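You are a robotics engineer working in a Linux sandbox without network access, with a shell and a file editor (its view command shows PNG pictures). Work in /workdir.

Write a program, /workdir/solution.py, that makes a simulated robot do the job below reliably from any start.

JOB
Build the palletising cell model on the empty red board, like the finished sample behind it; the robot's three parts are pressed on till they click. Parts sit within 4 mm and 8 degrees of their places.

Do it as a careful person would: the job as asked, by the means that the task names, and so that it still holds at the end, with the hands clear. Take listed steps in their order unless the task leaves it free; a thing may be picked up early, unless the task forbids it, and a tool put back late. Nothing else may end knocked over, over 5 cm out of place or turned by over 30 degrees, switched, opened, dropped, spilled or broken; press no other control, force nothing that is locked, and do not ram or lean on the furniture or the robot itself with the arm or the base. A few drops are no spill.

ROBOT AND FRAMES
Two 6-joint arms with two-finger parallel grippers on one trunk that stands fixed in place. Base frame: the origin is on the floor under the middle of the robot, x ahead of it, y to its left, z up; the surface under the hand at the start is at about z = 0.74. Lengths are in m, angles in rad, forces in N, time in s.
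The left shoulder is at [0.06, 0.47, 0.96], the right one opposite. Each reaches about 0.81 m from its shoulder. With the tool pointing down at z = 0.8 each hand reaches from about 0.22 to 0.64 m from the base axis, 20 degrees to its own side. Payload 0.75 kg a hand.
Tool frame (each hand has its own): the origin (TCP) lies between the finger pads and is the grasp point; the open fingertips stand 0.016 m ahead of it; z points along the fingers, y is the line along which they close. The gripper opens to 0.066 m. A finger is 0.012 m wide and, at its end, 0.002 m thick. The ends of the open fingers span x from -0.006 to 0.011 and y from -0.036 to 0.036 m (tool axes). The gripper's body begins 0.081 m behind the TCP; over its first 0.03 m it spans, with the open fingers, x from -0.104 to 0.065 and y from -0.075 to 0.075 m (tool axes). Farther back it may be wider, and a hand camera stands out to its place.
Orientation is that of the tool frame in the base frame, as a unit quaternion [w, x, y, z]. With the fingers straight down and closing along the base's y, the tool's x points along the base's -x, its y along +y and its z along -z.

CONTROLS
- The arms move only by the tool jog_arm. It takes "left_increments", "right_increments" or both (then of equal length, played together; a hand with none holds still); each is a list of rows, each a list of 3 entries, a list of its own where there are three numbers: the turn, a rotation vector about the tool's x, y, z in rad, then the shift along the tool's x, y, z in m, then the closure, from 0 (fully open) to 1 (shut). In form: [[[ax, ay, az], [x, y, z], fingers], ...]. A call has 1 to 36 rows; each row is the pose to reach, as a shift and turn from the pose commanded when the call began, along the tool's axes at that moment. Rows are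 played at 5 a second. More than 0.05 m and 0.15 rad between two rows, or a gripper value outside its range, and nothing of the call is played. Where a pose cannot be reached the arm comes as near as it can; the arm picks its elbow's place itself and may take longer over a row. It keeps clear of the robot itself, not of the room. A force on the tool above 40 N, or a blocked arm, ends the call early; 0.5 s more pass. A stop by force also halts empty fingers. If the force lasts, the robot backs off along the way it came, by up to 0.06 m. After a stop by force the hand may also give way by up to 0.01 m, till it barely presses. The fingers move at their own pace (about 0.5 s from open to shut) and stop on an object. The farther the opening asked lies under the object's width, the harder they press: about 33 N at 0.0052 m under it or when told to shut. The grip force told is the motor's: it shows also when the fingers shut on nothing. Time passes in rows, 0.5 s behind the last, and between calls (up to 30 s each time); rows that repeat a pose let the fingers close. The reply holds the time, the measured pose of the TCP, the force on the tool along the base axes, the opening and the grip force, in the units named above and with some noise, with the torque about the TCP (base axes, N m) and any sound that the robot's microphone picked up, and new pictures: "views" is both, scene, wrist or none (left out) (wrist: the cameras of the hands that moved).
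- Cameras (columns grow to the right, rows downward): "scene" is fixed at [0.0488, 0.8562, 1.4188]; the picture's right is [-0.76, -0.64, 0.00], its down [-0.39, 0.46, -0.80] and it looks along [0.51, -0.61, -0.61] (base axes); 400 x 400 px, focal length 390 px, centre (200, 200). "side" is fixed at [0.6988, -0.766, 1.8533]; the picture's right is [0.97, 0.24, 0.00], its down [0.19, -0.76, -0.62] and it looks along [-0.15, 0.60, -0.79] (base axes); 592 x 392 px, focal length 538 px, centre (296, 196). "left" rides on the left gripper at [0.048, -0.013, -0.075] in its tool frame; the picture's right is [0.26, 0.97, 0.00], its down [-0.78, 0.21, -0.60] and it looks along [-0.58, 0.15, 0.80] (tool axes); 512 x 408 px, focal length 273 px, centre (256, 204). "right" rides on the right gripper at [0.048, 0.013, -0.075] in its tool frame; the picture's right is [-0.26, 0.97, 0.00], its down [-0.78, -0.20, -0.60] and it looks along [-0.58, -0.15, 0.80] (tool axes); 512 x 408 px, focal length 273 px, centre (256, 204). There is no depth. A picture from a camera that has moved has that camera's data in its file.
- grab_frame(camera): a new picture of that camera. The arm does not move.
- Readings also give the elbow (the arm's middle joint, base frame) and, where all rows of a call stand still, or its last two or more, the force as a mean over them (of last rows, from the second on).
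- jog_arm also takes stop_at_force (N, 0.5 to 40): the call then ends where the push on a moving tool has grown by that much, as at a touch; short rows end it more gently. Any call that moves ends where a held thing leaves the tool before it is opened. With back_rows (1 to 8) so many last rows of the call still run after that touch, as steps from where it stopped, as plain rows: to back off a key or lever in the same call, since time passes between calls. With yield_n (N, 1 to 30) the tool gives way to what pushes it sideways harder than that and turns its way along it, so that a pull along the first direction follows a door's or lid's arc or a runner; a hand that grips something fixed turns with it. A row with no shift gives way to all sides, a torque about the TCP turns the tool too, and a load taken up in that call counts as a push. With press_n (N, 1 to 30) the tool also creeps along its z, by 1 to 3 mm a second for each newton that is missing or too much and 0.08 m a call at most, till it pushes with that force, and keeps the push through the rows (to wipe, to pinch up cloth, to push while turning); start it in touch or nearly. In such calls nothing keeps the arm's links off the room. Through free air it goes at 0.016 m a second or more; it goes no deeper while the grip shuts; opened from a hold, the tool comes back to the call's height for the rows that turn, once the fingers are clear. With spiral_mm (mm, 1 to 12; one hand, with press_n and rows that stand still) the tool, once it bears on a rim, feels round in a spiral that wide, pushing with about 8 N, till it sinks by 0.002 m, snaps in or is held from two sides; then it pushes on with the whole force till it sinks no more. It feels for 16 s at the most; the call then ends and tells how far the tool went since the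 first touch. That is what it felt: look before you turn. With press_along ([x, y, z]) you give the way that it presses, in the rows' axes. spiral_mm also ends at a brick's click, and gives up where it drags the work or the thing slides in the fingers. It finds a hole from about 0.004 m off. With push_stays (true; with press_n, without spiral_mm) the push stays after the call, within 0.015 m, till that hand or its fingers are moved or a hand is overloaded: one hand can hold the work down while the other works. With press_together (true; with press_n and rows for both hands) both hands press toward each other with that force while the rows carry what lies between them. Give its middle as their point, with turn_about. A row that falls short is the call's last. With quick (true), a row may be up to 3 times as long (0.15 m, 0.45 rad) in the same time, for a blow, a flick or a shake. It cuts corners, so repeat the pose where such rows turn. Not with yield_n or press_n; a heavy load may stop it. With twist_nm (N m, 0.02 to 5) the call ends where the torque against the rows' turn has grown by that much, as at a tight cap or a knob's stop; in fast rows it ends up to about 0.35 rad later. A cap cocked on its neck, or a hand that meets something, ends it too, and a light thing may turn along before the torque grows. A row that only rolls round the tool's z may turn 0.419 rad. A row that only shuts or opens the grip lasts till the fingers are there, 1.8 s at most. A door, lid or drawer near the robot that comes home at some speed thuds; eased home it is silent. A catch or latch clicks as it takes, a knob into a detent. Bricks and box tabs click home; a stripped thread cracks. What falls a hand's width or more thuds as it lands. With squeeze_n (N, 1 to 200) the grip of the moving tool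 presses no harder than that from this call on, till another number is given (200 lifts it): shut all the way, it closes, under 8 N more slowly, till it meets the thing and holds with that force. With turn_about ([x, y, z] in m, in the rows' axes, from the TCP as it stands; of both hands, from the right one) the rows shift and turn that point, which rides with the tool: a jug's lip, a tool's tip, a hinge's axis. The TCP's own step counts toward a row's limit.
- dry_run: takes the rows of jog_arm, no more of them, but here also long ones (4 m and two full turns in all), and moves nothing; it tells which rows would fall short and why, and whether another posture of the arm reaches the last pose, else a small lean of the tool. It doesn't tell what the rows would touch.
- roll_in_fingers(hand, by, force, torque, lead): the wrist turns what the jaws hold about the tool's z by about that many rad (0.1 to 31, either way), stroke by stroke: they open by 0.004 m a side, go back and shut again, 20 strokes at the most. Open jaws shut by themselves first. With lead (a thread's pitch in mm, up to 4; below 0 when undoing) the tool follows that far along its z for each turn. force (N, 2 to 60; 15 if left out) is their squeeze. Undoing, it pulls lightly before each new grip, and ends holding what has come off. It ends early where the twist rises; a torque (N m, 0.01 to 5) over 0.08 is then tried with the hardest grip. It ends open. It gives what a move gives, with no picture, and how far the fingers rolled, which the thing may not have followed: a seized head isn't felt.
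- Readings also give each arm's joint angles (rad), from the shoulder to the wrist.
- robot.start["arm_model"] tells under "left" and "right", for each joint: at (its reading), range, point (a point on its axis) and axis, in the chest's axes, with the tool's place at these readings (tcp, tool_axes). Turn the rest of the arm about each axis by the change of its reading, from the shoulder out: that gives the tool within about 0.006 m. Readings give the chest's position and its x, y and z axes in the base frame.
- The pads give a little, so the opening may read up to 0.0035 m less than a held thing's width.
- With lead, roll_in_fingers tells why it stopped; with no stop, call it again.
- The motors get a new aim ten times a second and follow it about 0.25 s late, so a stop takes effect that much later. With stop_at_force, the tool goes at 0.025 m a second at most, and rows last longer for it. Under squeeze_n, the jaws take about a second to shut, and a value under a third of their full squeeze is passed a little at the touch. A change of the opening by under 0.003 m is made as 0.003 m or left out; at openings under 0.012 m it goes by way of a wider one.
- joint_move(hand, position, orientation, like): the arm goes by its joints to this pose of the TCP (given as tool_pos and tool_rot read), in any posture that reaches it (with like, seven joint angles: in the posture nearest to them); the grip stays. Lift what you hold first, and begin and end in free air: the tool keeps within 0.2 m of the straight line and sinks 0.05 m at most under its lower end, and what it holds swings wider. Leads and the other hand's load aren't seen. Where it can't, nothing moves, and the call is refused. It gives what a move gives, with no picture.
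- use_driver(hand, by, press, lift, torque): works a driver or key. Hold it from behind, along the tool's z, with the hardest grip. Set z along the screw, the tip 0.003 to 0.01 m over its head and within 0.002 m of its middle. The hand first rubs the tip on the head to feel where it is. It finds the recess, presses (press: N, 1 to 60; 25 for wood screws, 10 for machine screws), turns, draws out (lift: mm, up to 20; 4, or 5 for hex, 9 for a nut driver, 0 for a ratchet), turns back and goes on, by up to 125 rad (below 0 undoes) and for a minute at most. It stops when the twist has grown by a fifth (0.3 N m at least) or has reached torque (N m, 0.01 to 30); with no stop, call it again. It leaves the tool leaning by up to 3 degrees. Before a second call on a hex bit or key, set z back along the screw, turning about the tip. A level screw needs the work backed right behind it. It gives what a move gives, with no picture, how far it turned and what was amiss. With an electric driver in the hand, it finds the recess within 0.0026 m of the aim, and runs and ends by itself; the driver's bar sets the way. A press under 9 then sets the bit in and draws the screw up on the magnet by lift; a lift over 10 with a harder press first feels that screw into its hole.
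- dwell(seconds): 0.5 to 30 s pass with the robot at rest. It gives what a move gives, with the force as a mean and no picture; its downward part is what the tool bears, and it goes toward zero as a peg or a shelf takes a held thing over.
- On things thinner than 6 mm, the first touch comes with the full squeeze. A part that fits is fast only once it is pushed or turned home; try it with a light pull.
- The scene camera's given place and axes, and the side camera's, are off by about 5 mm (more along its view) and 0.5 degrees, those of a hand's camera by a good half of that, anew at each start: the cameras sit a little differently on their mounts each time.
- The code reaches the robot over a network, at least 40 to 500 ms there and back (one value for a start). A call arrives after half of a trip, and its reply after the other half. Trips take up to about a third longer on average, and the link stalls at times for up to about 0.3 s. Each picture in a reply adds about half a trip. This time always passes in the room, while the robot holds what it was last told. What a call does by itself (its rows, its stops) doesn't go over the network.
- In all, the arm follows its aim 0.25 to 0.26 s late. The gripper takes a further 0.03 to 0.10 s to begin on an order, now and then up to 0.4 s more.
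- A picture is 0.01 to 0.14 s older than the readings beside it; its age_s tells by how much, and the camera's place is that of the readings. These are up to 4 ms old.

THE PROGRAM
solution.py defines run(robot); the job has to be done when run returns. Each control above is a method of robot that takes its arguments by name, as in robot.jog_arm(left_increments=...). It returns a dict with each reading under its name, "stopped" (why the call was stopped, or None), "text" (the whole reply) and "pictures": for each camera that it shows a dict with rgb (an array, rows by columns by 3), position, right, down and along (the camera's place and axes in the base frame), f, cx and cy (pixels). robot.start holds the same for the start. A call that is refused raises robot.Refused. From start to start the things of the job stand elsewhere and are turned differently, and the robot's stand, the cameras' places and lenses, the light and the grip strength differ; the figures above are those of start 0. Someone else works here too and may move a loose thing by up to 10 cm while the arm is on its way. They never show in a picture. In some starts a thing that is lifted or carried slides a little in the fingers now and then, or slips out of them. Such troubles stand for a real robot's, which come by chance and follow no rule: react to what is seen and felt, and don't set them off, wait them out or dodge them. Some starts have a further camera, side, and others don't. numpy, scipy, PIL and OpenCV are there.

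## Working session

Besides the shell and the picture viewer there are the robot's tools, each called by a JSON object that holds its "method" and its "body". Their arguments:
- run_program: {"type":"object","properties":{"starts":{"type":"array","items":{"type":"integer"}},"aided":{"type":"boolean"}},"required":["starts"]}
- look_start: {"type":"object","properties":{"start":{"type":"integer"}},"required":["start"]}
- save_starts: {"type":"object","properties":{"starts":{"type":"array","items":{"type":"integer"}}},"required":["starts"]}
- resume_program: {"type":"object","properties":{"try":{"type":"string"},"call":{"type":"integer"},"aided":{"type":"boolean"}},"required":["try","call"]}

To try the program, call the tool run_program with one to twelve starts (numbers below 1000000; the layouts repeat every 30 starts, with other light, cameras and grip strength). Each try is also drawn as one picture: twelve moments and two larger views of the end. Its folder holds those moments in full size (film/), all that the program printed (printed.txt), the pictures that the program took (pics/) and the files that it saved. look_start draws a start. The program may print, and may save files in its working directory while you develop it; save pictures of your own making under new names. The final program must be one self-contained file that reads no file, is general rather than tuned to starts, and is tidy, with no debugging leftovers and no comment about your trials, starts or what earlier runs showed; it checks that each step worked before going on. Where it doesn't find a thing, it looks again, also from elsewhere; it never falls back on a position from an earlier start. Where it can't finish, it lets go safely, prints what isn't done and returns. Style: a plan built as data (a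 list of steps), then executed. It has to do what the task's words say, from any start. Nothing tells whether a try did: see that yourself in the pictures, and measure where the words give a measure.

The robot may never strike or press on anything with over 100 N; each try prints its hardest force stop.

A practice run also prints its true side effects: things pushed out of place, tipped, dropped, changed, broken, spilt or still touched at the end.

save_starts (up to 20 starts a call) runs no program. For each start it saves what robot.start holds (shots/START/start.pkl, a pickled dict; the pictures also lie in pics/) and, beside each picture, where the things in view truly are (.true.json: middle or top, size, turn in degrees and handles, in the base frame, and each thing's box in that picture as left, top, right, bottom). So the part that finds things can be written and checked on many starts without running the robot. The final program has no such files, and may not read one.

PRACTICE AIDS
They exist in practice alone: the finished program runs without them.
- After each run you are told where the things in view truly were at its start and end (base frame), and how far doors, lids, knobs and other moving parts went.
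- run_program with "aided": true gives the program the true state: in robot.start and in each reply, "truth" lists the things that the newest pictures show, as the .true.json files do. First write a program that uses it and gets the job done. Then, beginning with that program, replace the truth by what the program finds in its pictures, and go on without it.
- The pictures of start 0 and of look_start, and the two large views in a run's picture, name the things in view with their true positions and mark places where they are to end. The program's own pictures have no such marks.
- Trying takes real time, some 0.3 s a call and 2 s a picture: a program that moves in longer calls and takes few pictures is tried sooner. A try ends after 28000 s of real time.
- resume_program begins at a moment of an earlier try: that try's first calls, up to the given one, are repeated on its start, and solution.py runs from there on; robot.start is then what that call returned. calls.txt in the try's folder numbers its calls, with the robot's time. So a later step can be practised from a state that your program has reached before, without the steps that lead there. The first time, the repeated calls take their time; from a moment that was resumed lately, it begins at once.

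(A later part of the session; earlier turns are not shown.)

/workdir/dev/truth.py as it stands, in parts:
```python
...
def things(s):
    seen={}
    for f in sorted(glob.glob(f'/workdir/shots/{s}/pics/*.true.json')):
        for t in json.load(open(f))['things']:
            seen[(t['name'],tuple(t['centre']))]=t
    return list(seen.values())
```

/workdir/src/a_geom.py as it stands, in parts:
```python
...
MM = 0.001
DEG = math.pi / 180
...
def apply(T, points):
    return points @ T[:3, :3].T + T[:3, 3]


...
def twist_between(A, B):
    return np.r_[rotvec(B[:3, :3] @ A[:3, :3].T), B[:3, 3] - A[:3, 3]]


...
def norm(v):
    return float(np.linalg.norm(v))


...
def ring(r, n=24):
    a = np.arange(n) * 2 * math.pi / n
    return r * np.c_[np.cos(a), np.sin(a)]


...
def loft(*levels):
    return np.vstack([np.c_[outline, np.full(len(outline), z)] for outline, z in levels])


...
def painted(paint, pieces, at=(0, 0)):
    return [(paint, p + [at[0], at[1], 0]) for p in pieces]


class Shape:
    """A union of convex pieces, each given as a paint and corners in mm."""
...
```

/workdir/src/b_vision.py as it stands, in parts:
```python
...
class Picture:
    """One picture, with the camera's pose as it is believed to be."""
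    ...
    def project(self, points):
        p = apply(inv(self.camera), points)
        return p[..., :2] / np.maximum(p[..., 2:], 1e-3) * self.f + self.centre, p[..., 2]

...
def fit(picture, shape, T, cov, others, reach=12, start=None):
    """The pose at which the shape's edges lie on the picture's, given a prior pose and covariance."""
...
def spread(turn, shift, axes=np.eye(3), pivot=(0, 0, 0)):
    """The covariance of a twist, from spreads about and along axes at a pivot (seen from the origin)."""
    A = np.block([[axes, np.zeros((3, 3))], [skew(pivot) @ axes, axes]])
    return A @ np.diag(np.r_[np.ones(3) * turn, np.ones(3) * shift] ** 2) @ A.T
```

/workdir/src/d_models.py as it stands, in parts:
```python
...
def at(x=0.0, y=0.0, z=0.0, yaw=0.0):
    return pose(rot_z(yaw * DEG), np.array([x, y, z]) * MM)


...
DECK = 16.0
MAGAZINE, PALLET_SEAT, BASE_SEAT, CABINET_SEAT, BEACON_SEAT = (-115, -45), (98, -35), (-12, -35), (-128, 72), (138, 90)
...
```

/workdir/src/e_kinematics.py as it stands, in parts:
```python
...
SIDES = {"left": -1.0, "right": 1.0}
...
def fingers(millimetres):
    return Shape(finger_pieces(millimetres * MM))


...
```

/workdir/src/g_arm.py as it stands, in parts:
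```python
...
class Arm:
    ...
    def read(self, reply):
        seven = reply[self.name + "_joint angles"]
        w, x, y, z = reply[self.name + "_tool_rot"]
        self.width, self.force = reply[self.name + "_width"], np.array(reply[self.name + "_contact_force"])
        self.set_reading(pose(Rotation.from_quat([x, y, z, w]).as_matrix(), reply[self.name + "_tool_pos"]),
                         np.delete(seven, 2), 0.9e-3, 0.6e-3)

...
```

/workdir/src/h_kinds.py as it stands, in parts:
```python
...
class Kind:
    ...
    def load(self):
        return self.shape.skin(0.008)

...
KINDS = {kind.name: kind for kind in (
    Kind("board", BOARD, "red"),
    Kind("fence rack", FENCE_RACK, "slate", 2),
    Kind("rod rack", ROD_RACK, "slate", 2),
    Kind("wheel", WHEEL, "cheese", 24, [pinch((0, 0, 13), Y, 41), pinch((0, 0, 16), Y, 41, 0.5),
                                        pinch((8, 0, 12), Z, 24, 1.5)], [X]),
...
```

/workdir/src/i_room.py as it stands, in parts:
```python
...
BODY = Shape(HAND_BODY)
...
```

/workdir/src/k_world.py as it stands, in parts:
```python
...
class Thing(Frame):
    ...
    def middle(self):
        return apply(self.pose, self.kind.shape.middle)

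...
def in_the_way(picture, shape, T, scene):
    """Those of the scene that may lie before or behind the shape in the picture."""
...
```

{"method": "run_program", "body": {"starts": [41,46]}}

```text
start 41: the program crashed; ended at 136 s after 95 calls; force stops 0; side effects: model wheel is still touched; picture: runs/019_start41/film.png
truly, at the start (base frame, m): model board middle [0.441, 0.042, 0.755], turned 164.0 degrees; magazine post middle [0.618, 0.393, 0.798], turned -94.0 degrees; model fence middle [0.568, -0.182, 0.789], turned 3.0 degrees; magazine post middle [0.614, 0.345, 0.798], turned -94.0 degrees; model fence middle [0.57, -0.232, 0.789], turned 3.0 degrees; magazine post middle [0.61, 0.297, 0.798], turned -94.0 degrees; model fence middle [0.573, -0.282, 0.789], turned 3.0 degrees; model beacon middle [0.607, 0.25, 0.798], turned -94.0 degrees; model pallet middle [0.395, -0.183, 0.748], turned -64.0 degrees; model cabinet middle [0.293, 0.272, 0.783], turned -147.0 degrees; model wheel middle [0.399, 0.469, 0.752], turned 4.0 degrees; model wheel middle [0.39, 0.539, 0.752], turned 169.0 degrees; model wheel middle [0.732, 0.424, 0.752], turned -4.0 degrees; model wheel middle [0.574, 0.492, 0.752], turned 79.0 degrees; model wheel middle [0.503, 0.343, 0.752], turned -26.0 degrees; robot base middle [0.298, -0.24, 0.763], turned 178.0 degrees
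truly, at the end (base frame, m): model board middle [0.441, 0.042, 0.755], turned 164.0 degrees; magazine post middle [0.618, 0.393, 0.798], turned -94.0 degrees; model fence middle [0.568, -0.182, 0.789], turned 3.0 degrees; magazine post middle [0.614, 0.345, 0.798], turned -94.0 degrees; model fence middle [0.57, -0.232, 0.789], turned 3.0 degrees; magazine post middle [0.61, 0.297, 0.798], turned -94.0 degrees; model fence middle [0.573, -0.282, 0.789], turned 3.0 degrees; model beacon middle [0.607, 0.25, 0.798], turned -94.0 degrees; model pallet middle [0.395, -0.183, 0.748], turned -64.0 degrees; model cabinet middle [0.293, 0.272, 0.783], turned -147.0 degrees; model wheel middle [0.399, 0.469, 0.752], turned 4.0 degrees; model wheel middle [0.534, 0.027, 0.864], turned -52.0 degrees; model wheel middle [0.732, 0.424, 0.752], turned -4.0 degrees; model wheel middle [0.574, 0.492, 0.752], turned 79.0 degrees; model wheel middle [0.503, 0.343, 0.752], turned -26.0 degrees; robot base middle [0.298, -0.24, 0.763], turned 178.0 degrees
magazine wheel 1: it does not sit right
Traceback (most recent call last):
  File "solution.py", line 2398, in run
    try:_run(Rec(robot))
        ~~~~^^^^^^^^^^^^
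  File "solution.py", line 2302, in run
    builder.build(PLAN)
    ~~~~~~~~~~~~~^^^^^^
  File "solution.py", line 2285, in build
    self.carry_on(step, held, plan)
    ~~~~~~~~~~~~~^^^^^^^^^^^^^^^^^^
  File "solution.py", line 2249, in carry_on
    if not self.hands.put(thing, place):
           ~~~~~~~~~~~~~~^^^^^^^^^^^^^^
  File "solution.py", line 2339, in f
    try:r=old(self,*a,**k)
          ~~~^^^^^^^^^^^^^
  File "solution.py", line 2105, in put
    Mover(world, arm).approach(shifted(tool(hover), aside), 0.015)
    ~~~~~~~~~~~~~~~~~~~~~~~~~~^^^^^^^^^^^^^^^^^^^^^^^^^^^^^^^^^^^^
  File "solution.py", line 1831, in approach
    self.travel(high)
    ~~~~~~~~~~~^^^^^^
  File "solution.py", line 1815, in travel
    self.arm.swing(q)
    ~~~~~~~~~~~~~~^^^
  File "solution.py", line 970, in swing
    reply = self.robot.joint_move(hand=self.name, position=T[:3, 3].tolist(), orientation=[w, x, y, z],
  File "solution.py", line 2321, in f
    try:r=getattr(s.robot,name)(**k)
          ~~~~~~~~~~~~~~~~~~~~~^^^^^
Refused: it found no way there; nothing moved

start 46: the program crashed; ended at 348 s after 261 calls; force stops 0; side effects: model post is still touched; picture: runs/019_start46/film.png
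truly, at the start (base frame, m): model board middle [0.476, 0.072, 0.755], turned -168.0 degrees; magazine post middle [0.609, 0.493, 0.798], turned -89.0 degrees; model fence middle [0.659, -0.164, 0.789], turned 1.0 degrees; magazine post middle [0.61, 0.445, 0.798], turned -89.0 degrees; model fence middle [0.66, -0.214, 0.789], turned 1.0 degrees; magazine post middle [0.611, 0.397, 0.798], turned -89.0 degrees; model fence middle [0.661, -0.264, 0.789], turned 1.0 degrees; model beacon middle [0.612, 0.349, 0.798], turned -89.0 degrees; model pallet middle [0.468, -0.162, 0.748], turned -112.0 degrees; model cabinet middle [0.384, 0.292, 0.783], turned -167.0 degrees; model wheel middle [0.355, 0.359, 0.752], turned 27.0 degrees; model wheel middle [0.406, 0.575, 0.752], turned 47.0 degrees; model wheel middle [0.655, 0.285, 0.752], turned -1.0 degrees; model wheel middle [0.748, 0.413, 0.752], turned -128.0 degrees; model wheel middle [0.468, 0.351, 0.752], turned -37.0 degrees; robot base middle [0.544, -0.256, 0.763], turned 73.0 degrees
truly, at the end (base frame, m): model board middle [0.476, 0.072, 0.755], turned -168.0 degrees; magazine post middle [0.585, 0.112, 0.926], turned -61.0 degrees; model fence middle [0.659, -0.164, 0.789], turned 1.0 degrees; magazine post middle [0.61, 0.445, 0.798], turned -89.0 degrees; model fence middle [0.66, -0.214, 0.789], turned 1.0 degrees; magazine post middle [0.611, 0.397, 0.798], turned -89.0 degrees; model fence middle [0.661, -0.264, 0.789], turned 1.0 degrees; model beacon middle [0.612, 0.349, 0.798], turned -89.0 degrees; model pallet middle [0.468, -0.162, 0.748], turned -112.0 degrees; model cabinet middle [0.616, 0.028, 0.799], turned -168.0 degrees; model wheel middle [0.578, 0.14, 0.806], turned 168.0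 degrees; model wheel middle [0.58, 0.139, 0.782], turned -171.0 degrees; model wheel middle [0.655, 0.285, 0.752], turned -1.0 degrees; model wheel middle [0.748, 0.413, 0.752], turned -128.0 degrees; model wheel middle [0.577, 0.14, 0.83], turned 142.0 degrees; robot base middle [0.544, -0.256, 0.763], turned 73.0 degrees
magazine wheel 3: it does not sit right
Traceback (most recent call last):
  File "solution.py", line 2398, in run
    try:_run(Rec(robot))
        ~~~~^^^^^^^^^^^^
  File "solution.py", line 2302, in run
    builder.build(PLAN)
    ~~~~~~~~~~~~~^^^^^^
  File "solution.py", line 2285, in build
    self.carry_on(step, held, plan)
    ~~~~~~~~~~~~~^^^^^^^^^^^^^^^^^^
  File "solution.py", line 2249, in carry_on
    if not self.hands.put(thing, place):
           ~~~~~~~~~~~~~~^^^^^^^^^^^^^^
  File "solution.py", line 2339, in f
    try:r=old(self,*a,**k)
          ~~~^^^^^^^^^^^^^
  File "solution.py", line 2107, in put
    arm.come(shifted(tool(hover), aside), Z, 0.004, 0.002, thing.local[:3, 3])
    ~~~~~~~~^^^^^^^^^^^^^^^^^^^^^^^^^^^^^^^^^^^^^^^^^^^^^^^^^^^^^^^^^^^^^^^^^^
  File "solution.py", line 1019, in come
    self.glide(shifted(target, away * (offset @ away)))
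    ~~~~~~~~~~^^^^^^^^^^^^^^^^^^^^^^^^^^^^^^^^^^^^^^^^^
  File "solution.py", line 1003, in glide
    self.play(aims + [aims[-1]] * 2 + [q + self.lag(q, 0)], free)
    ~~~~~~~~~^^^^^^^^^^^^^^^^^^^^^^^^^^^^^^^^^^^^^^^^^^^^^^^^^^^^
  File "solution.py", line 987, in play
    reply = self.robot.jog_arm(**{self.name + "_increments": rows})
  File "solution.py", line 2321, in f
    try:r=getattr(s.robot,name)(**k)
          ~~~~~~~~~~~~~~~~~~~~~^^^^^
Refused: row 2 steps farther than a row can; nothing moved
```

```bash
cd /workdir; wc -l solution.py; cut -c1-170 runs/019_start41/log.txt | grep -v '^ ' | head -80
```

```text
2400 solution.py
[46 43s c4] search board True [0.48, 0.47, 0.54] board@[437.3  45.5 755.4] 8
[46 43s c8] search sample True [0, 0.29, 0.36, 0.17, 0.22, 0.22, 0.22] sample@[773.5  54.9 876.9] 8
[46 43s c9] search fence rack True [0.5] fence rack@[ 567.5 -223.   749.1] 8
[46 43s c11] search rod rack True [0.06, 0.54] rod rack@[607.7 328.7 751. ] 8
[46 43s c11] search wheel True [0.48, 0.48, 0.36, 0.43, 0.5] wheel@[378.  546.1 752. ] 8
[46 43s c12] search wheel True [0.49, 0.48, 0.43, 0.5] wheel@[568.8 503.9 752. ] 8
[46 43s c12] search wheel True [0.49, 0.48, 0.43, 0.52] wheel@[727.7 435.7 752. ] 8
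[46 43s c13] search wheel True [0.49, 0.48, 0.43, 0.4, 0.33, 0.35, 0.41, 0.3] wheel@[393.3 478.3 752. ] 8
[46 43s c14] search wheel True [0.48, 0.4, 0.32, 0.47, 0.31] wheel@[499.  352.9 752.1] 8
[46 43s c15] search forearm True [0, 0.03, 0.54] forearm@[ 598.3 -385.5  754.3] 8
[46 43s c16] search upper arm True [0.71] upper arm@[ 381.  -385.5  757.1] 8
[46 43s c17] search cabinet True [0.64] cabinet@[289.  280.9 783. ] 8
[46 43s c18] search pallet True [0.83] pallet@[ 393.6 -173.6  747.8] 8
[46 43s c19] search base True [0.49, 0.48, 0, 0.15, 0, 0.48, 0, 0.5] base@[ 294.2 -230.4  763.5] 8
[46 43s c19] > hunt
[46 43s c19] > ordered
[46 43s c22] < ordered ['magazine wheel 1', 'magazine wheel 2', 'magazine wheel 3', 'post 1', 'post 2', 'post 3', 'pallet', 'pallet wheel 1', 'pallet wheel 2', 'base', 'b
[46 43s c22] > next_pick
[46 43s c22] < next_pick ('magazine wheel 1', 'wheel@[384.3 550.4 752. ]', np.float64(0.6), 'Put')
[46 43s c22] > pick wheel@[384.3 550.4 752. ] left pad[ 0.  0. 13.] z[-0.5  0.  -0.9] w41 c0.2
[50 68s c22]  v9 l wheel True 0.66 n44 [-0.   0.3  0.1  2.1 -0.9 -1.7] 
[50 68s c22]  v9 l wheel True 0.55 n107 [ 0.7 -0.5 -0.   0.4  0.9  3.2] 
[50 68s c22]  v9 l wheel True 0.66 n49 [ 0.1  0.2  0.1 -0.1 -0.1 -0.3] 
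[54 73s c22]  v10 l wheel True 0.57 n59 [ 0.   0.2 -0.1 -0.1  0.1 -0.4] 
[54 73s c22]  v10 l wheel True 0.42/0.43 n115 [ 0.1 -0.2 -0.2  0.3  0.   0.6] 
[57 78s c22]  take width 39.3 pad off [ 0.3 -0.1 -0.7] tilt 30
[59 83s c22] > put wheel@[383.8 549.8 784.9]
[66 91s c23]  v11 l board True 0.69 n616 [-0.3 -0.2 -0.1 -1.9 -0.4 -0.5] 
[66 91s c23]  v11 l wheel True 0.55/0.52 n116 [ 1.8  2.2  0.2 -0.5  0.4  1.4] 
[69 96s c23]  v12 l board True 0.64 n701 [ 0.  -0.   0.1  0.2  0.2 -0.2] 
[69 96s c23]  v12 l wheel True 0.64 n118 [ 0.2  0.3 -0.  -0.1  0.1  0.2] 
[73 103s c23]  lower True depth 0.0 from [0.3 0.1 5.5] to [2.4 0.6 2.6] F [10.6 -9.2  1.7] tilt 33
[79 112s c23]  v13 l board True 0.63 n672 [-0.   0.   0.   0.  -0.   0.2] 
[79 112s c23]  v13 l wheel True 0.78 n92 [ 2.3  0.6  0.  -1.1  1.6  0.1] 
[79 112s c23]  misfit wheel [2.2 0.1 0.  1.2 2.3 2.5] 3.3mm 2.3deg
[79 112s c23] < put False
[79 112s c23] > recover
[79 112s c23] > next_pick
[79 112s c24] < next_pick ('magazine wheel 1', 'wheel@[560.8  65.4 785.1]', np.float64(0.8), 'Put')
[79 112s c24] > pick wheel@[560.8  65.4 785.1] left pad[-0.  0. 13.] z[-0.4  0.4 -0.9] w41 c0.4
[85 121s c24]  v14 l board True 0.60 n878 [-0.1 -0.  -0.2 -0.8  0.2 -0.2] 
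[85 121s c24]  v14 l wheel True 0.77 n101 [ 0.6 -1.  -0.1  0.3  0.2  0. ] 
[89 126s c24]  v15 l board True 0.63 n601 [-0.1 -0.  -0.   0.  -0.1 -0.1] 
[89 126s c24]  v15 l wheel True 0.69 n124 [ 0.5 -0.2 -0.1  0.1  0.1 -0.2] 
[92 132s c24]  take width 39.4 pad off [-1.   0.5  1. ] tilt 28
[93 135s c24] > put wheel@[562.   64.  807.5]
[95 136s c24]  REFUSED joint_move it found no way there; nothing moved {'hand': 'left', 'position': [0.5610883285184921, 0.04233202681018154, 0.8901947533294065], 'orient
[95 136s c24] ! put Refused('it found no way there; nothing moved')
[95 136s c24] Traceback (most recent call last):
Refused: it found no way there; nothing moved

[95 136s c24] END
```

```bash
cd /workdir && cut -c1-170 runs/019_start46/log.txt | grep -v '^ ' | sed -n '14,200p' | grep -v -E ' (board|rod rack|fence rack) True'
```

```text
[49 43s c17] search base True [0.57] base@[ 547.4 -257.8  763.4] 8
[49 43s c17] > hunt
[49 43s c17] > ordered
[49 43s c20] < ordered ['magazine wheel 1', 'cabinet', 'magazine wheel 2', 'magazine wheel 3', 'post 1', 'post 2', 'post 3', 'pallet', 'pallet wheel 1', 'pallet wheel 2',
[49 43s c20] > next_pick
[49 43s c20] < next_pick ('magazine wheel 1', 'wheel@[399.  573.1 752. ]', np.float64(0.3), 'Put')
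[49 43s c20] > pick wheel@[399.  573.1 752. ] left pad[ 0.  0. 13.] z[-0.2 -0.1 -1. ] w41 c0.0
[53 65s c20]  v9 l wheel True 0.61 n102 [-0.6  0.5  0.7 -0.9 -0.7 -0.9] 
[56 69s c20]  v10 l wheel True 0.57 n129 [-0.4  0.2  0.4 -0.1  0.   1.1] 
[60 75s c20]  take width 39.0 pad off [ 0.1 -0.4  0. ] tilt 10
[62 80s c20] > put wheel@[396.7 572.2 782.5]
[70 88s c21]  v11 l wheel True 0.66/0.65 n117 [ 0.1 -1.4 -0.   0.5  0.2  0.9] 
[73 92s c21]  v12 l wheel True 0.66 n113 [-0.  -0.1  0.2  0.  -0.1  0.2] 
[79 103s c21]  lower True depth 0.0 from [-0.4  0.6  3.5] to [ 0.5 -0.5  1. ] F [-29.7  19.6   1.8] tilt 9
[85 111s c21]  v13 l forearm None 0.00 n0 [0. 0. 0. 0. 0. 0.] 
[85 111s c21]  v13 l wheel True 0.83 n94 [ 0.9 -1.5 -0.   0.4  0.5  0.9] 
[85 111s c21]  misfit wheel [ 0.7 -1.6  0.2  1.5  0.   1.8] 2.1mm 1.8deg
[85 111s c21] < put True
[85 111s c21] > next_pick
[85 111s c22] < next_pick ('cabinet', 'cabinet@[379.9 289.6 783. ]', np.float64(5.0), 'Put')
[85 111s c22] > pick cabinet@[379.9 289.6 783. ] left pad[ 0.  0. 72.] z[ 0.   0.9 -0.5] w50 c2.6
[95 122s c22]  v15 l fence rack None 0.00 n0 [0. 0. 0. 0. 0. 0.] 
[95 122s c22]  v15 l cabinet True 0.47 n244 [ 0.1  0.1 -1.4 -0.2  0.2  0.6] [-38.7]
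[97 126s c22]  take width 49.1 pad off [2.  0.1 0.4] tilt 60
[99 130s c22] > put cabinet@[380.8 289.4 817.9]
[106 137s c23]  v16 l fence rack None 0.00 n0 [0. 0. 0. 0. 0. 0.] 
[106 137s c23]  v16 l upper arm True 0.48 n134 [-0.4  0.5  0.1  2.2 -1.5  1.2] 
[106 137s c23]  v16 l cabinet True 0.39/0.40 n215 [-2.6 -2.2 -1.6  4.9 -6.6  1.5] [-38.7]
[115 147s c23]  v18 r rod rack None 0.00 n0 [0. 0. 0. 0. 0. 0.] 
[115 147s c23]  v18 r cabinet True 0.74 n139 [ 2.6  1.2  2.  -2.2  7.1  0.5] [-38.7]
[116 147s c23]  v19 l fence rack None 0.00 n0 [0. 0. 0. 0. 0. 0.] 
[116 147s c23]  v19 l upper arm True 0.47 n119 [ 0.1  0.   0.1  0.5  0.4 -2.1] 
[116 147s c23]  v19 l cabinet True 0.51 n199 [ 0.1  0.4 -0.  -0.  -0.5 -0.2] [-38.7]
[122 156s c24]  v20 r rod rack None 0.00 n0 [0. 0. 0. 0. 0. 0.] 
[122 156s c24]  v20 r cabinet True 0.68 n132 [ 0.7  0.2  0.3 -1.9  1.7 -1.9] [-38.7]
[123 156s c24]  v21 l fence rack None 0.00 n0 [0. 0. 0. 0. 0. 0.] 
[123 156s c24]  v21 l upper arm True 0.41 n131 [ 0.3 -0.1 -0.3 -0.9  1.2 -3.4] 
[123 156s c24]  v21 l cabinet True 0.44/0.38 n203 [ 0.   0.2 -0.  -0.1 -0.3 -0. ] [-38.7]
[130 170s c24]  lower True depth 10.0 from [ 1.9 -0.3 14.8] to [0.9 0.1 0.5] F [-2.4  0.2  1.3] tilt 60
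[136 178s c25]  v22 r rod rack None 0.00 n0 [0. 0. 0. 0. 0. 0.] 
[136 178s c25]  v22 r cabinet True 0.63/0.63 n124 [ 0.7 -0.   0.2 -0.7  0.9 -1.3] [-38.7]
[137 178s c26]  v23 l upper arm True 0.47 n136 [ 0.1 -0.2 -0.1  0.4 -0.3 -2.7] 
[137 178s c26]  misfit cabinet [ 0.7 -0.4  0.1  0.3  1.3 -0.8] 1.1mm 0.8deg
[137 178s c26] < put True
[137 178s c26] > next_pick
[137 178s c26] < next_pick ('magazine wheel 2', 'wheel@[350.6 357.1 752. ]', np.float64(0.3), 'Put')
[137 178s c26] > pick wheel@[350.6 357.1 752. ] left pad[ 0.  0. 13.] z[-0.2  0.  -1. ] w41 c0.0
[149 192s c26]  v24 l wheel True 0.52 n64 [ 0.  -0.2  0.8  1.1 -0.4  2.6] 
[149 192s c26]  v24 l wheel True 0.58 n98 [-0.1 -0.   2.5 -0.5 -0.2 -0.1] 
[149 192s c26]  v24 l wheel True 0.52 n68 [ 0.1  0.1  0.9 -0.1  0.1  0.1] 
[153 197s c26]  v25 l wheel True 0.50 n83 [ 0.   0.   0.3  0.2 -0.4  0.8] 
[153 197s c26]  v25 l wheel True 0.60 n127 [ 0.1  0.2  0.   0.  -0.1  0.1] 
[156 202s c26]  take width 39.4 pad off [1.3 0.2 0.8] tilt 10
[157 205s c26] > put wheel@[351.5 356.3 773.5]
[163 211s c26]  v26 l wheel True 0.57 n28 [ 0.1  0.   0.2 -0.8 -0.1  0.6] 
[163 211s c27]  v26 l wheel True 0.49/0.47 n94 [-0.7 -1.5  0.3  0.6  0.5  0.1] 
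[165 214s c27]  v27 l wheel True 0.53 n32 [ 0.1  0.   0.1 -0.2  0.1  0.7] 
[165 214s c27]  v27 l wheel True 0.41/0.41 n96 [-0.  -0.4  0.2  0.2  0.   0.1] 
[171 225s c27]  lower True depth 0.0 from [ 0.6 -0.3  9.8] to [-0.3  0.1  1.9] F [ 23.5 -14.7   2.9] tilt 8
[177 233s c27]  v28 l wheel True 0.52 n41 [ 0.   0.  -0.2 -0.2 -0.   0.2] 
[177 233s c27]  v28 l wheel True 0.71/0.72 n79 [ 0.1 -1.9 -0.6 -0.1  0.4 -0.2] 
[177 233s c27]  misfit wheel [ 0.2 -1.9 -0.8 -0.7  0.7  2. ] 2.3mm 1.9deg
[177 233s c27] < put True
[177 233s c27] > next_pick
[177 233s c28] < next_pick ('magazine wheel 3', 'wheel@[463.7 349.3 752.2]', np.float64(0.3), 'Put')
[177 233s c28] > pick wheel@[463.7 349.3 752.2] left pad[ 0. -0. 13.] z[-0.1  0.1 -1. ] w41 c0.0
[182 239s c28]  v29 l wheel True 0.43 n53 [-0.1 -0.1 -0.4 -0.3  0.1  0.7] 
[182 239s c28]  v29 l wheel True 0.58 n104 [ 0.1  0.1  0.2 -1.6  0.5  1.1] 
[185 243s c28]  v30 l wheel True 0.52 n119 [ 0.1  0.   0.  -0.7  0.1  0.2] 
[188 248s c28]  take width 39.4 pad off [ 0.1 -0.4  0.1] tilt 10
[190 252s c28] > put wheel@[463.2 350.2 782.9]
[196 259s c28]  v31 l wheel True 0.65 n29 [-0.  -0.  -0.1  0.5 -0.3 -0. ] 
[196 259s c28]  v31 l wheel True 0.38/0.39 n95 [-1.7 -0.4  0.3  0.3 -0.4 -0.5] 
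[199 263s c29]  v32 l wheel True 0.38/0.38 n92 [-0.3  0.2  0.2 -0.1 -0.1 -0.1] 
[205 274s c29]  lower True depth 0.0 from [-1.7  0.2  1.7] to [ 1.8 -1.   0.4] F [-5.   3.   0.3] tilt 9
[211 281s c29]  v33 l wheel True 0.64 n23 [-0.  -0.   0.3  0.1 -0.1 -0.1] 
[211 281s c29]  v33 l wheel True 0.73/0.73 n94 [-0.6 -1.4 -0.1  0.9  0.8 -1.9] 
[211 281s c29]  misfit wheel [-0.9 -1.8 -0.2  3.4 -0.9  2.4] 4.0mm 2.0deg
[211 281s c29] < put False
[211 281s c29] > recover
[211 281s c29] > next_pick
[211 281s c30] < next_pick ('magazine wheel 3', 'wheel@[580.9 139.3 832.7]', np.float64(0.5), 'Put')
[211 281s c30] > pick wheel@[580.9 139.3 832.7] left pad[ 0. -0. 13.] z[-0.1  0.2 -1. ] w41 c0.2
[214 284s c30]  v34 l wheel True 0.67 n109 [-0.2 -0.2 -0.1 -0.  -0.1 -0.5] 
[218 289s c30]  v35 l rod rack None 0.00 n0 [0. 0. 0. 0. 0. 0.] 
[218 289s c30]  v35 l wheel True 0.58 n111 [-0.  -0.2  0.3 -0.1  0.1 -0.2] 
[221 294s c30]  take width 39.0 pad off [-0.3 -0.4 -0.3] tilt 12
[223 298s c30] > put wheel@[581.8 138.4 871.1]
[226 301s c30]  v36 l wheel True 0.71 n32 [-0.  -0.  -0.2  0.2 -0.1 -0. ] 
[226 301s c31]  v36 l wheel False 0.37/0.37 n97 [0. 0. 0. 0. 0. 0.] 
[229 305s c31]  v37 l wheel True 0.38/0.38 n94 [-0.4 -0.1 -0.  -0.   0.8 -1.1] 
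[235 316s c31]  lower True depth 0.0 from [-0.5  0.2  3.1] to [ 0.7 -0.2  2.4] F [11.2 -6.4  3.8] tilt 10
[241 324s c31]  v38 l wheel True 0.67 n17 [-0.  -0.  -0.   0.2 -0.1 -0.1] 
[241 324s c31]  v38 l wheel True 0.69/0.69 n77 [-0.7 -1.9  0.3 -0.3 -0.  -0.3] 
[241 324s c31]  misfit wheel [-0.6 -1.9  0.4 -0.7  0.4  2.1] 2.4mm 2.0deg
[241 324s c31] < put True
[241 324s c31] > next_pick
[241 324s c32] < next_pick ('post 1', 'post@[604.5 494.3 798.1]', np.float64(0.7), 'Put')
[241 324s c32] > pick post@[604.5 494.3 798.1] left pad[ 0.  0. 95.] z[ 0.3 -0.1 -0.9] w10 c0.4
[245 328s c32]  v39 l post True 0.68 n21 [-0.1 -0.8 -0.  -0.2  0.1 -1.9] 
[249 333s c32]  v40 l post True 0.68 n25 [ 0.5 -0.1 -0.  -0.1 -0.5 -2.7] 
[251 337s c32]  take width 8.6 pad off [ 0.6 -0.5 -0.2] tilt 19
[253 341s c32] > put post@[604.1 494.1 836.7]
[260 348s c32]  v41 l rod rack None 0.00 n0 [0. 0. 0. 0. 0. 0.] 
[260 348s c32]  v41 l post True 0.81 n24 [-0.8 -0.3 -0.1  1.  -0.8 -3.1] 
[261 348s c32]  REFUSED jog_arm row 2 steps farther than a row can; nothing moved 
[261 348s c32] ! put Refused('row 2 steps farther than a row can; nothing moved')
[261 348s c32] Traceback (most recent call last):
Refused: row 2 steps farther than a row can; nothing moved

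[261 348s c32] END
```

```bash
cd /workdir && cat dev/mont.py; grep REFUSED runs/019_start41/log.txt; tail -4 runs/019_start41/calls.txt | cut -c1-400; ls runs/019_start46/pics | head -8; cat > dev/sheet.py <<'EOF'
import sys,cv2,numpy as np
run=sys.argv[1];ims=[]
for a in sys.argv[2:]:
    n,*c=a.split(':');im=cv2.imread(f'/workdir/runs/{run}/v{int(n):03d}.jpg')
    if im is None:continue
    if c:x,y,r=map(int,c[0].split(','));im=cv2.copyMakeBorder(im,r,r,r,r,0)[y:y+2*r,x:x+2*r]
    ims.append(im)
k=2 if len(ims) in(2,4) else 3 if len(ims)>1 else 1;W=min(1000,1950//k);H=W*4//5
ims=[cv2.resize(i,(int(H*i.shape[1]/i.shape[0]),H),interpolation=cv2.INTER_AREA) for i in ims];ims=[cv2.copyMakeBorder(i,0,0,0,max(0,W-i.shape[1]),0)[:,:W] for i in ims]
while len(ims)%k:ims.append(ims[0]*0)
cv2.imwrite('/workdir/view/a.png',np.vstack([np.hstack(ims[i:i+k]) for i in range(0,len(ims),k)]))
EOF
python dev/sheet.py 019_start46 10:512,330,220 13:512,250,220 32:512,330,220 16 40:512,330,220 41:512,330,220
```

```text
import sys,cv2,numpy as np
def mont(files,out,cols,scale=1.0,labels=None):
    ims=[cv2.imread(f) if isinstance(f,str) else f for f in files]
    ims=[cv2.resize(i,None,fx=scale,fy=scale,interpolation=cv2.INTER_CUBIC) if scale!=1 else i for i in ims]
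    h=max(i.shape[0] for i in ims);w=max(i.shape[1] for i in ims)
    rows=(len(ims)+cols-1)//cols
    M=np.zeros((rows*h,cols*w,3),np.uint8)
    for k,i in enumerate(ims):
        r,c=divmod(k,cols);M[r*h:r*h+i.shape[0],c*w:c*w+i.shape[1]]=i
        if labels: cv2.putText(M,str(labels[k]),(c*w+3,r*h+14),0,0.5,(0,255,255),1)
    cv2.imwrite(out,M)
if __name__=='__main__':
    mont(sys.argv[4:],sys.argv[1],int(sys.argv[2]),float(sys.argv[3]),[f.split('/')[-3]+'/'+f.split('/')[-1][:-4] if f.count('/')>1 else f for f in sys.argv[4:]])
[95 136s c24]  REFUSED joint_move it found no way there; nothing moved {'hand': 'left', 'position': [0.5610883285184921, 0.04233202681018154, 0.8901947533294065], 'orientation': [np.float64(0.22119977105737818), np.float64(0.1151135976320112), np.float64(0.9541564614449963), np.float64(-0.16554445930668346)], 'like': [0.6957499302368516, 0.8154077640408839, 0.0, 0.9653977646657309, 0.049304128940280294, 0.802542183911057, 0.43151933511599794]}
91 130.3 s jog_arm
92 131.8 s jog_arm
93 134.7 s jog_arm
94 135.8 s joint_move
000_left.json
000_left.png
000_right.json
000_right.png
000_scene.json
000_scene.png
000_side.json
000_side.png
```

View /workdir/view/a.png

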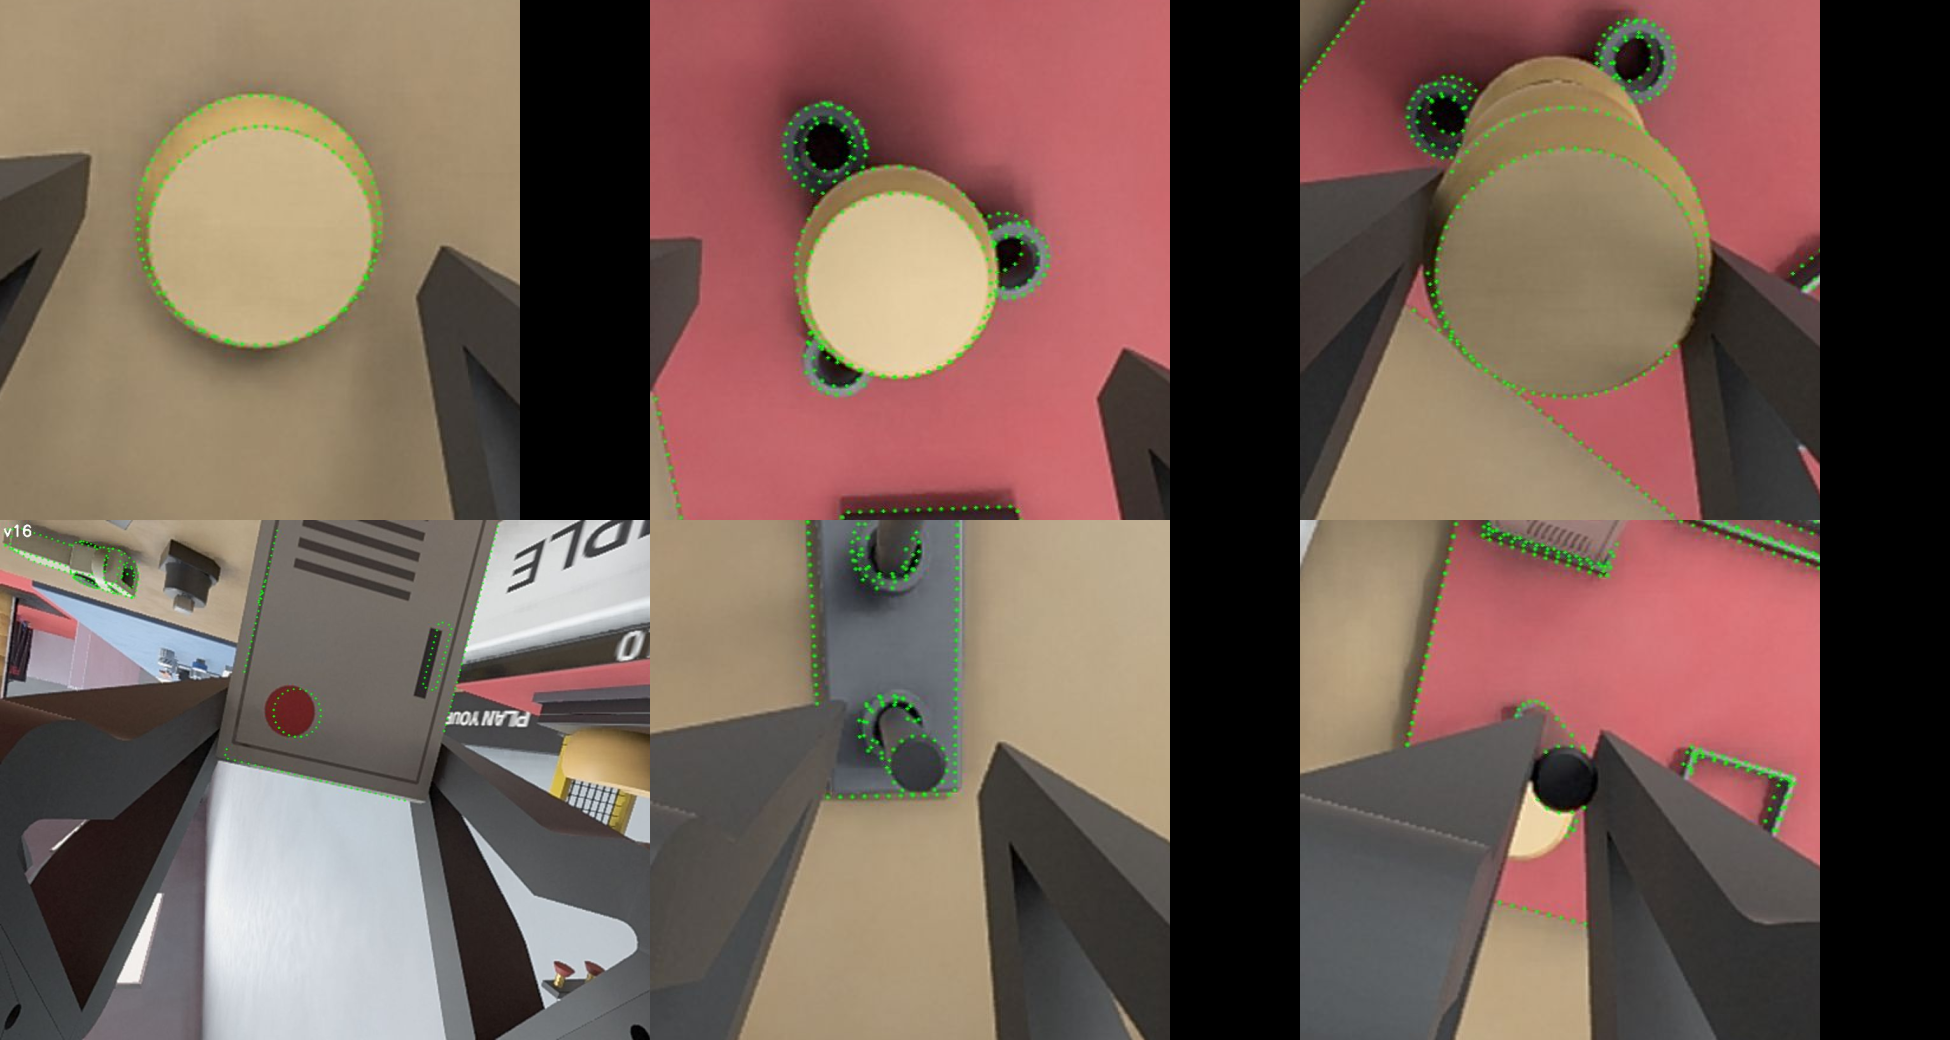

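```bash
cd /workdir && ls runs/019_start46/pics | sed -n '9,20p' | tr '\n' ' '; du -sh runs/019_start46 runs; df -h /workdir | tail -1; cat > dev/views.py <<'EOF'
exec(open('/workdir/dev/core.py').read())
import json,os
class V:pass
def view(run,n):
    d=pickle.load(open(f'/workdir/runs/{run}/v{n:03d}.pkl','rb'));fs=sorted(f for f in glob.glob(f'/workdir/runs/{run}/pics/*.png') if not os.path.basename(f).startswith('000'))
    f=[f for f in fs if int(os.path.basename(f).split('_')[0])==d['call']];f=f[0] if f else fs[n+1]
    rgb=cv2.imread(f)[...,::-1].copy();p=Picture(dict(rgb=rgb,right=[1,0,0],down=[0,1,0],along=[0,0,1],position=[0,0,0],f=d['f'],cx=256,cy=204));p.camera=d['camera']
    v=V();v.p=p;v.d=d;v.f=f;v.things=[(KINDS[k],T,c,par) for k,T,known,par,c in d['things'] if known]
    v.hands=[(s,T) for (T,w),nm in zip(d['hands'],SIDES) for s in (fingers(round(w*1000)),BODY)[:1 if nm==d['arm'] else 2]]
    return v
def others(v,i,T=None):
    k,U,_,_=v.things[i];return in_the_way(v.p,k.shape,U if T is None else T,[(a.shape,b) for j,(a,b,_,_) in enumerate(v.things) if j!=i]+v.hands)
def index(v,name):
    c=[(norm(v.p.project(apply(T,k.shape.middle[None]))[0][0]-[256,150])+1000*norm(T[:3,3]-v.p.camera[:3,3]),i) for i,(k,T,_,_) in enumerate(v.things) if k.name==name];return min(c)[1]
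SC=np.r_[[1/DEG]*3,[1000]*3]
EOF
python - <<'EOF'
exec(open('/workdir/dev/views.py').read())
for n,name in((15,'cabinet'),(16,'cabinet'),(13,'wheel'),(40,'post'),(41,'post')):
    v=view('019_start46',n);i=index(v,name);print(n,v.f[-14:],v.d['call'],np.sqrt(np.diag(v.things[i][2]))*SC)
EOF
```

```text
011_left.json 011_left.png 017_left.json 017_left.png 018_left.json 018_left.png 022_left.json 022_left.png 026_left.json 026_left.png 030_left.json 030_left.png 19M	runs/019_start46
492M	runs
/dev/vda        252G  2.2G   80G   3% /
15 s/101_left.png 95 [0.23 0.24 0.44 1.02 0.95 0.88]
16 s/109_left.png 106 [1.07 0.84 0.87 1.14 1.67 0.96]
13 s/082_left.png 85 [1.55 1.55 1.61 1.7  1.7  1.7 ]
40 s/276_left.png 249 [0.32 0.31 0.56 0.91 0.92 0.98]
41 s/280_left.png 260 [1.08 0.87 0.97 1.49 1.99 1.06]
```

```bash
cd /workdir && sed -i "s/f=\[f for f in fs if int.*/f=fs[n+(3 if n>4 else 1)]/" dev/views.py && python - <<'EOF'
exec(open('/workdir/dev/views.py').read())
cases=[('019_start46',13,0),('019_start46',28,1),('019_start46',33,2),('019_start46',34,2),('019_start46',35,2),('019_start46',38,2),('019_start41',13,0),('019_start41',14,0),('019_start41',15,0),('019_start46',27,0),('019_start46',32,1)]
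prep=[]
for run,n,lv in cases:
    v=view(run,n);b=index(v,'board');k,B,c,_=v.things[b];m=fit(v.p,k.shape,B,c*2+spread(.2*DEG,.3*MM),others(v,b),6);B=m.pose
    S=B@at(*MAGAZINE,DECK+14.3+24*lv);i=min((norm(T[:3,3]-S[:3,3]),i) for i,(k,T,_,_) in enumerate(v.things) if k.name=='wheel')[1]
    prep.append((v,i,S))
def wheel(top,mid,p):
    return Shape(painted("cheese",[loft(*[(ring(mid-(mid-top)*abs((z-12)/12)**p,32),z) for z in (0,2,4.5,8,12,16,19.5,22,24)])]))
for top,mid,p in [(17.7,20.5,2),(18,20.5,2),(18.2,20.5,2),(18.2,20.7,2),(18.2,20.7,2.6),(18.2,20.9,2),(18.4,20.9,2),(18.2,21,2.6)]:
    sh=wheel(top,mid,p);o=[];sh_=[]
    for v,i,S in prep:
        T=S.copy();T[:2,3]=v.things[i][1][:2,3]
        m=fit(v.p,sh,T,spread(2*DEG,3*MM),others(v,i),12);t=twist_between(T,m.pose)*SC;o.append(np.r_[t[:2],t[5],m.share*10])
    o=np.array(o);print(top,mid,p,'z',o[:,2],'tilt',np.hypot(o[:,0],o[:,1]).mean().round(2),'share',o[:,3].mean().round(2))
EOF
```

```text
17.7 20.5 2 z [  3.02   2.92   2.8    2.74   1.93   3.12   3.52   3.42   3.08  -0.77 -14.15] tilt 2.31 share 7.25
18 20.5 2 z [  2.25   2.27   2.12   2.07   1.33   2.39   3.     3.05   2.72  -0.53 -12.73] tilt 3.54 share 7.23
18.2 20.5 2 z [  1.59   1.67   1.64   1.55   1.01   1.85   2.55   2.6    2.27  -0.62 -10.15] tilt 4.38 share 7.14
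18.2 20.7 2 z [  0.99   0.93   0.9    0.91   0.37   1.01   1.64   1.67   1.6   -1.09 -13.27] tilt 3.69 share 7.22
18.2 20.7 2.6 z [  0.23   0.03   0.22   0.23  -0.24   0.29   0.81   0.7    0.7   -0.03 -13.57] tilt 3.67 share 7.23
18.2 20.9 2 z [  0.28  -0.13   0.08   0.21  -0.41   0.17   0.66   0.56   0.74  -2.45 -15.09] tilt 3.09 share 7.24
18.4 20.9 2 z [ -0.27  -0.53  -0.39  -0.28  -0.71  -0.38   0.25   0.33   0.47  -2.12 -15.27] tilt 3.74 share 7.24
18.2 21 2.6 z [ -1.06  -1.65  -1.17  -1.1   -1.23  -1.41  -0.96  -1.18  -0.83  -1.62 -14.53] tilt 2.78 share 7.18
```

```bash
cd /workdir && cat dev/ba.py; cat dev/fit_base.py
```

```text
from core import *
def bundle(build,par,fixed,views,rounds=(3,3,2,2),prior=2.0,cov=None,verbose=True,fitf=False):
    """views: list of dict(p,T,others). build(par)->pieces. Per-view pose free (weak prior)."""
    names=[k for k in par if k not in fixed];p0=dict(par)
    for r in rounds:
        sh=Shape(build(par));n=len(names)+3*fitf
        D=[(np.vstack([c for _,c in build({**par,k:par[k]+.01})])*MM-sh.corners)/.01 for k in names]
        H=np.eye(n)/prior**2;g=np.zeros(n);g[:len(names)]=[(p0[k]-par[k])/prior**2 for k in names];tot=0;cnt=0;ss=0
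        for v in views:
            p=v['p'];C=v.get('cov',spread(2*DEG,5*MM))
            m=fit(p,sh,v.get('prior',v['T']),C,v['others'],reach=6 if r>=3 else 3,start=v['T']);v['T']=T=m.pose;v['share']=m.share
            L=outline(p,sh,T,v['others'],2.0)
            if len(L.points)<10:continue
            px=p.project(apply(T,L.points))[0]
            o,me=edge_peaks(p,px,L.normals,L.contrast,r+2);miss,sure=soft_choice(o,me,np.zeros(len(o)),r/2.5)
            J=edge_slopes(p,T,L.points,L.normals);e,t=L.where
            A=[((d[sh.ends[e,0]]*(1-t[:,None])+d[sh.ends[e,1]]*t[:,None])@T[:3,:3].T*J[:,3:]).sum(1) for d in D]
            if fitf:A+=[((px-p.centre)*L.normals).sum(1)/p.f,L.normals[:,0],L.normals[:,1]]
            A=np.array(A).T;w=L.weight*sure
            Hp=J.T@(w[:,None]*J)+np.linalg.inv(C);B=A.T@(w[:,None]*J)
            H+=A.T@(w[:,None]*A)-B@np.linalg.solve(Hp,B.T);g+=A.T@(w*miss)-B@np.linalg.solve(Hp,J.T@(w*miss))
            ss+=w@miss**2;cnt+=w.sum()
        d=np.linalg.solve(H,g);sd=np.sqrt(np.diag(np.linalg.inv(H)))
        for k,x in zip(names,d):par[k]+=x
        if fitf:
            for v in views:v['p'].f+=d[-3];v['p'].centre=v['p'].centre+d[-2:]
        if verbose:print('rms',round((ss/cnt)**.5,3),'share',np.round(np.mean([v['share'] for v in views]),3),(views[0]['p'].f,views[0]['p'].centre) if fitf else '')
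    print(', '.join(f'{k}={par[k]:.2f}'+(f'(±{s:.1f})' if s>.15 else '') for k,s in zip(names,sd)))
    return par
from parts0 import *
P=dict(w=46,k=9,h=10,r0=18.5,r1=17,h1=35,p=16,pk=4.5,top=47)
sh=Shape(base(P));T0=pose(rot_z(24*DEG),[.36,-.242,.74])
V=[start(S[i],sh,[T0]) for i in list(range(16,25))]
P=bundle(base,P,['w'],V,(8,6,4,3,2,2),prior=3)
show(V[:8],Shape(base(P)),'/workdir/view/a.png')
```

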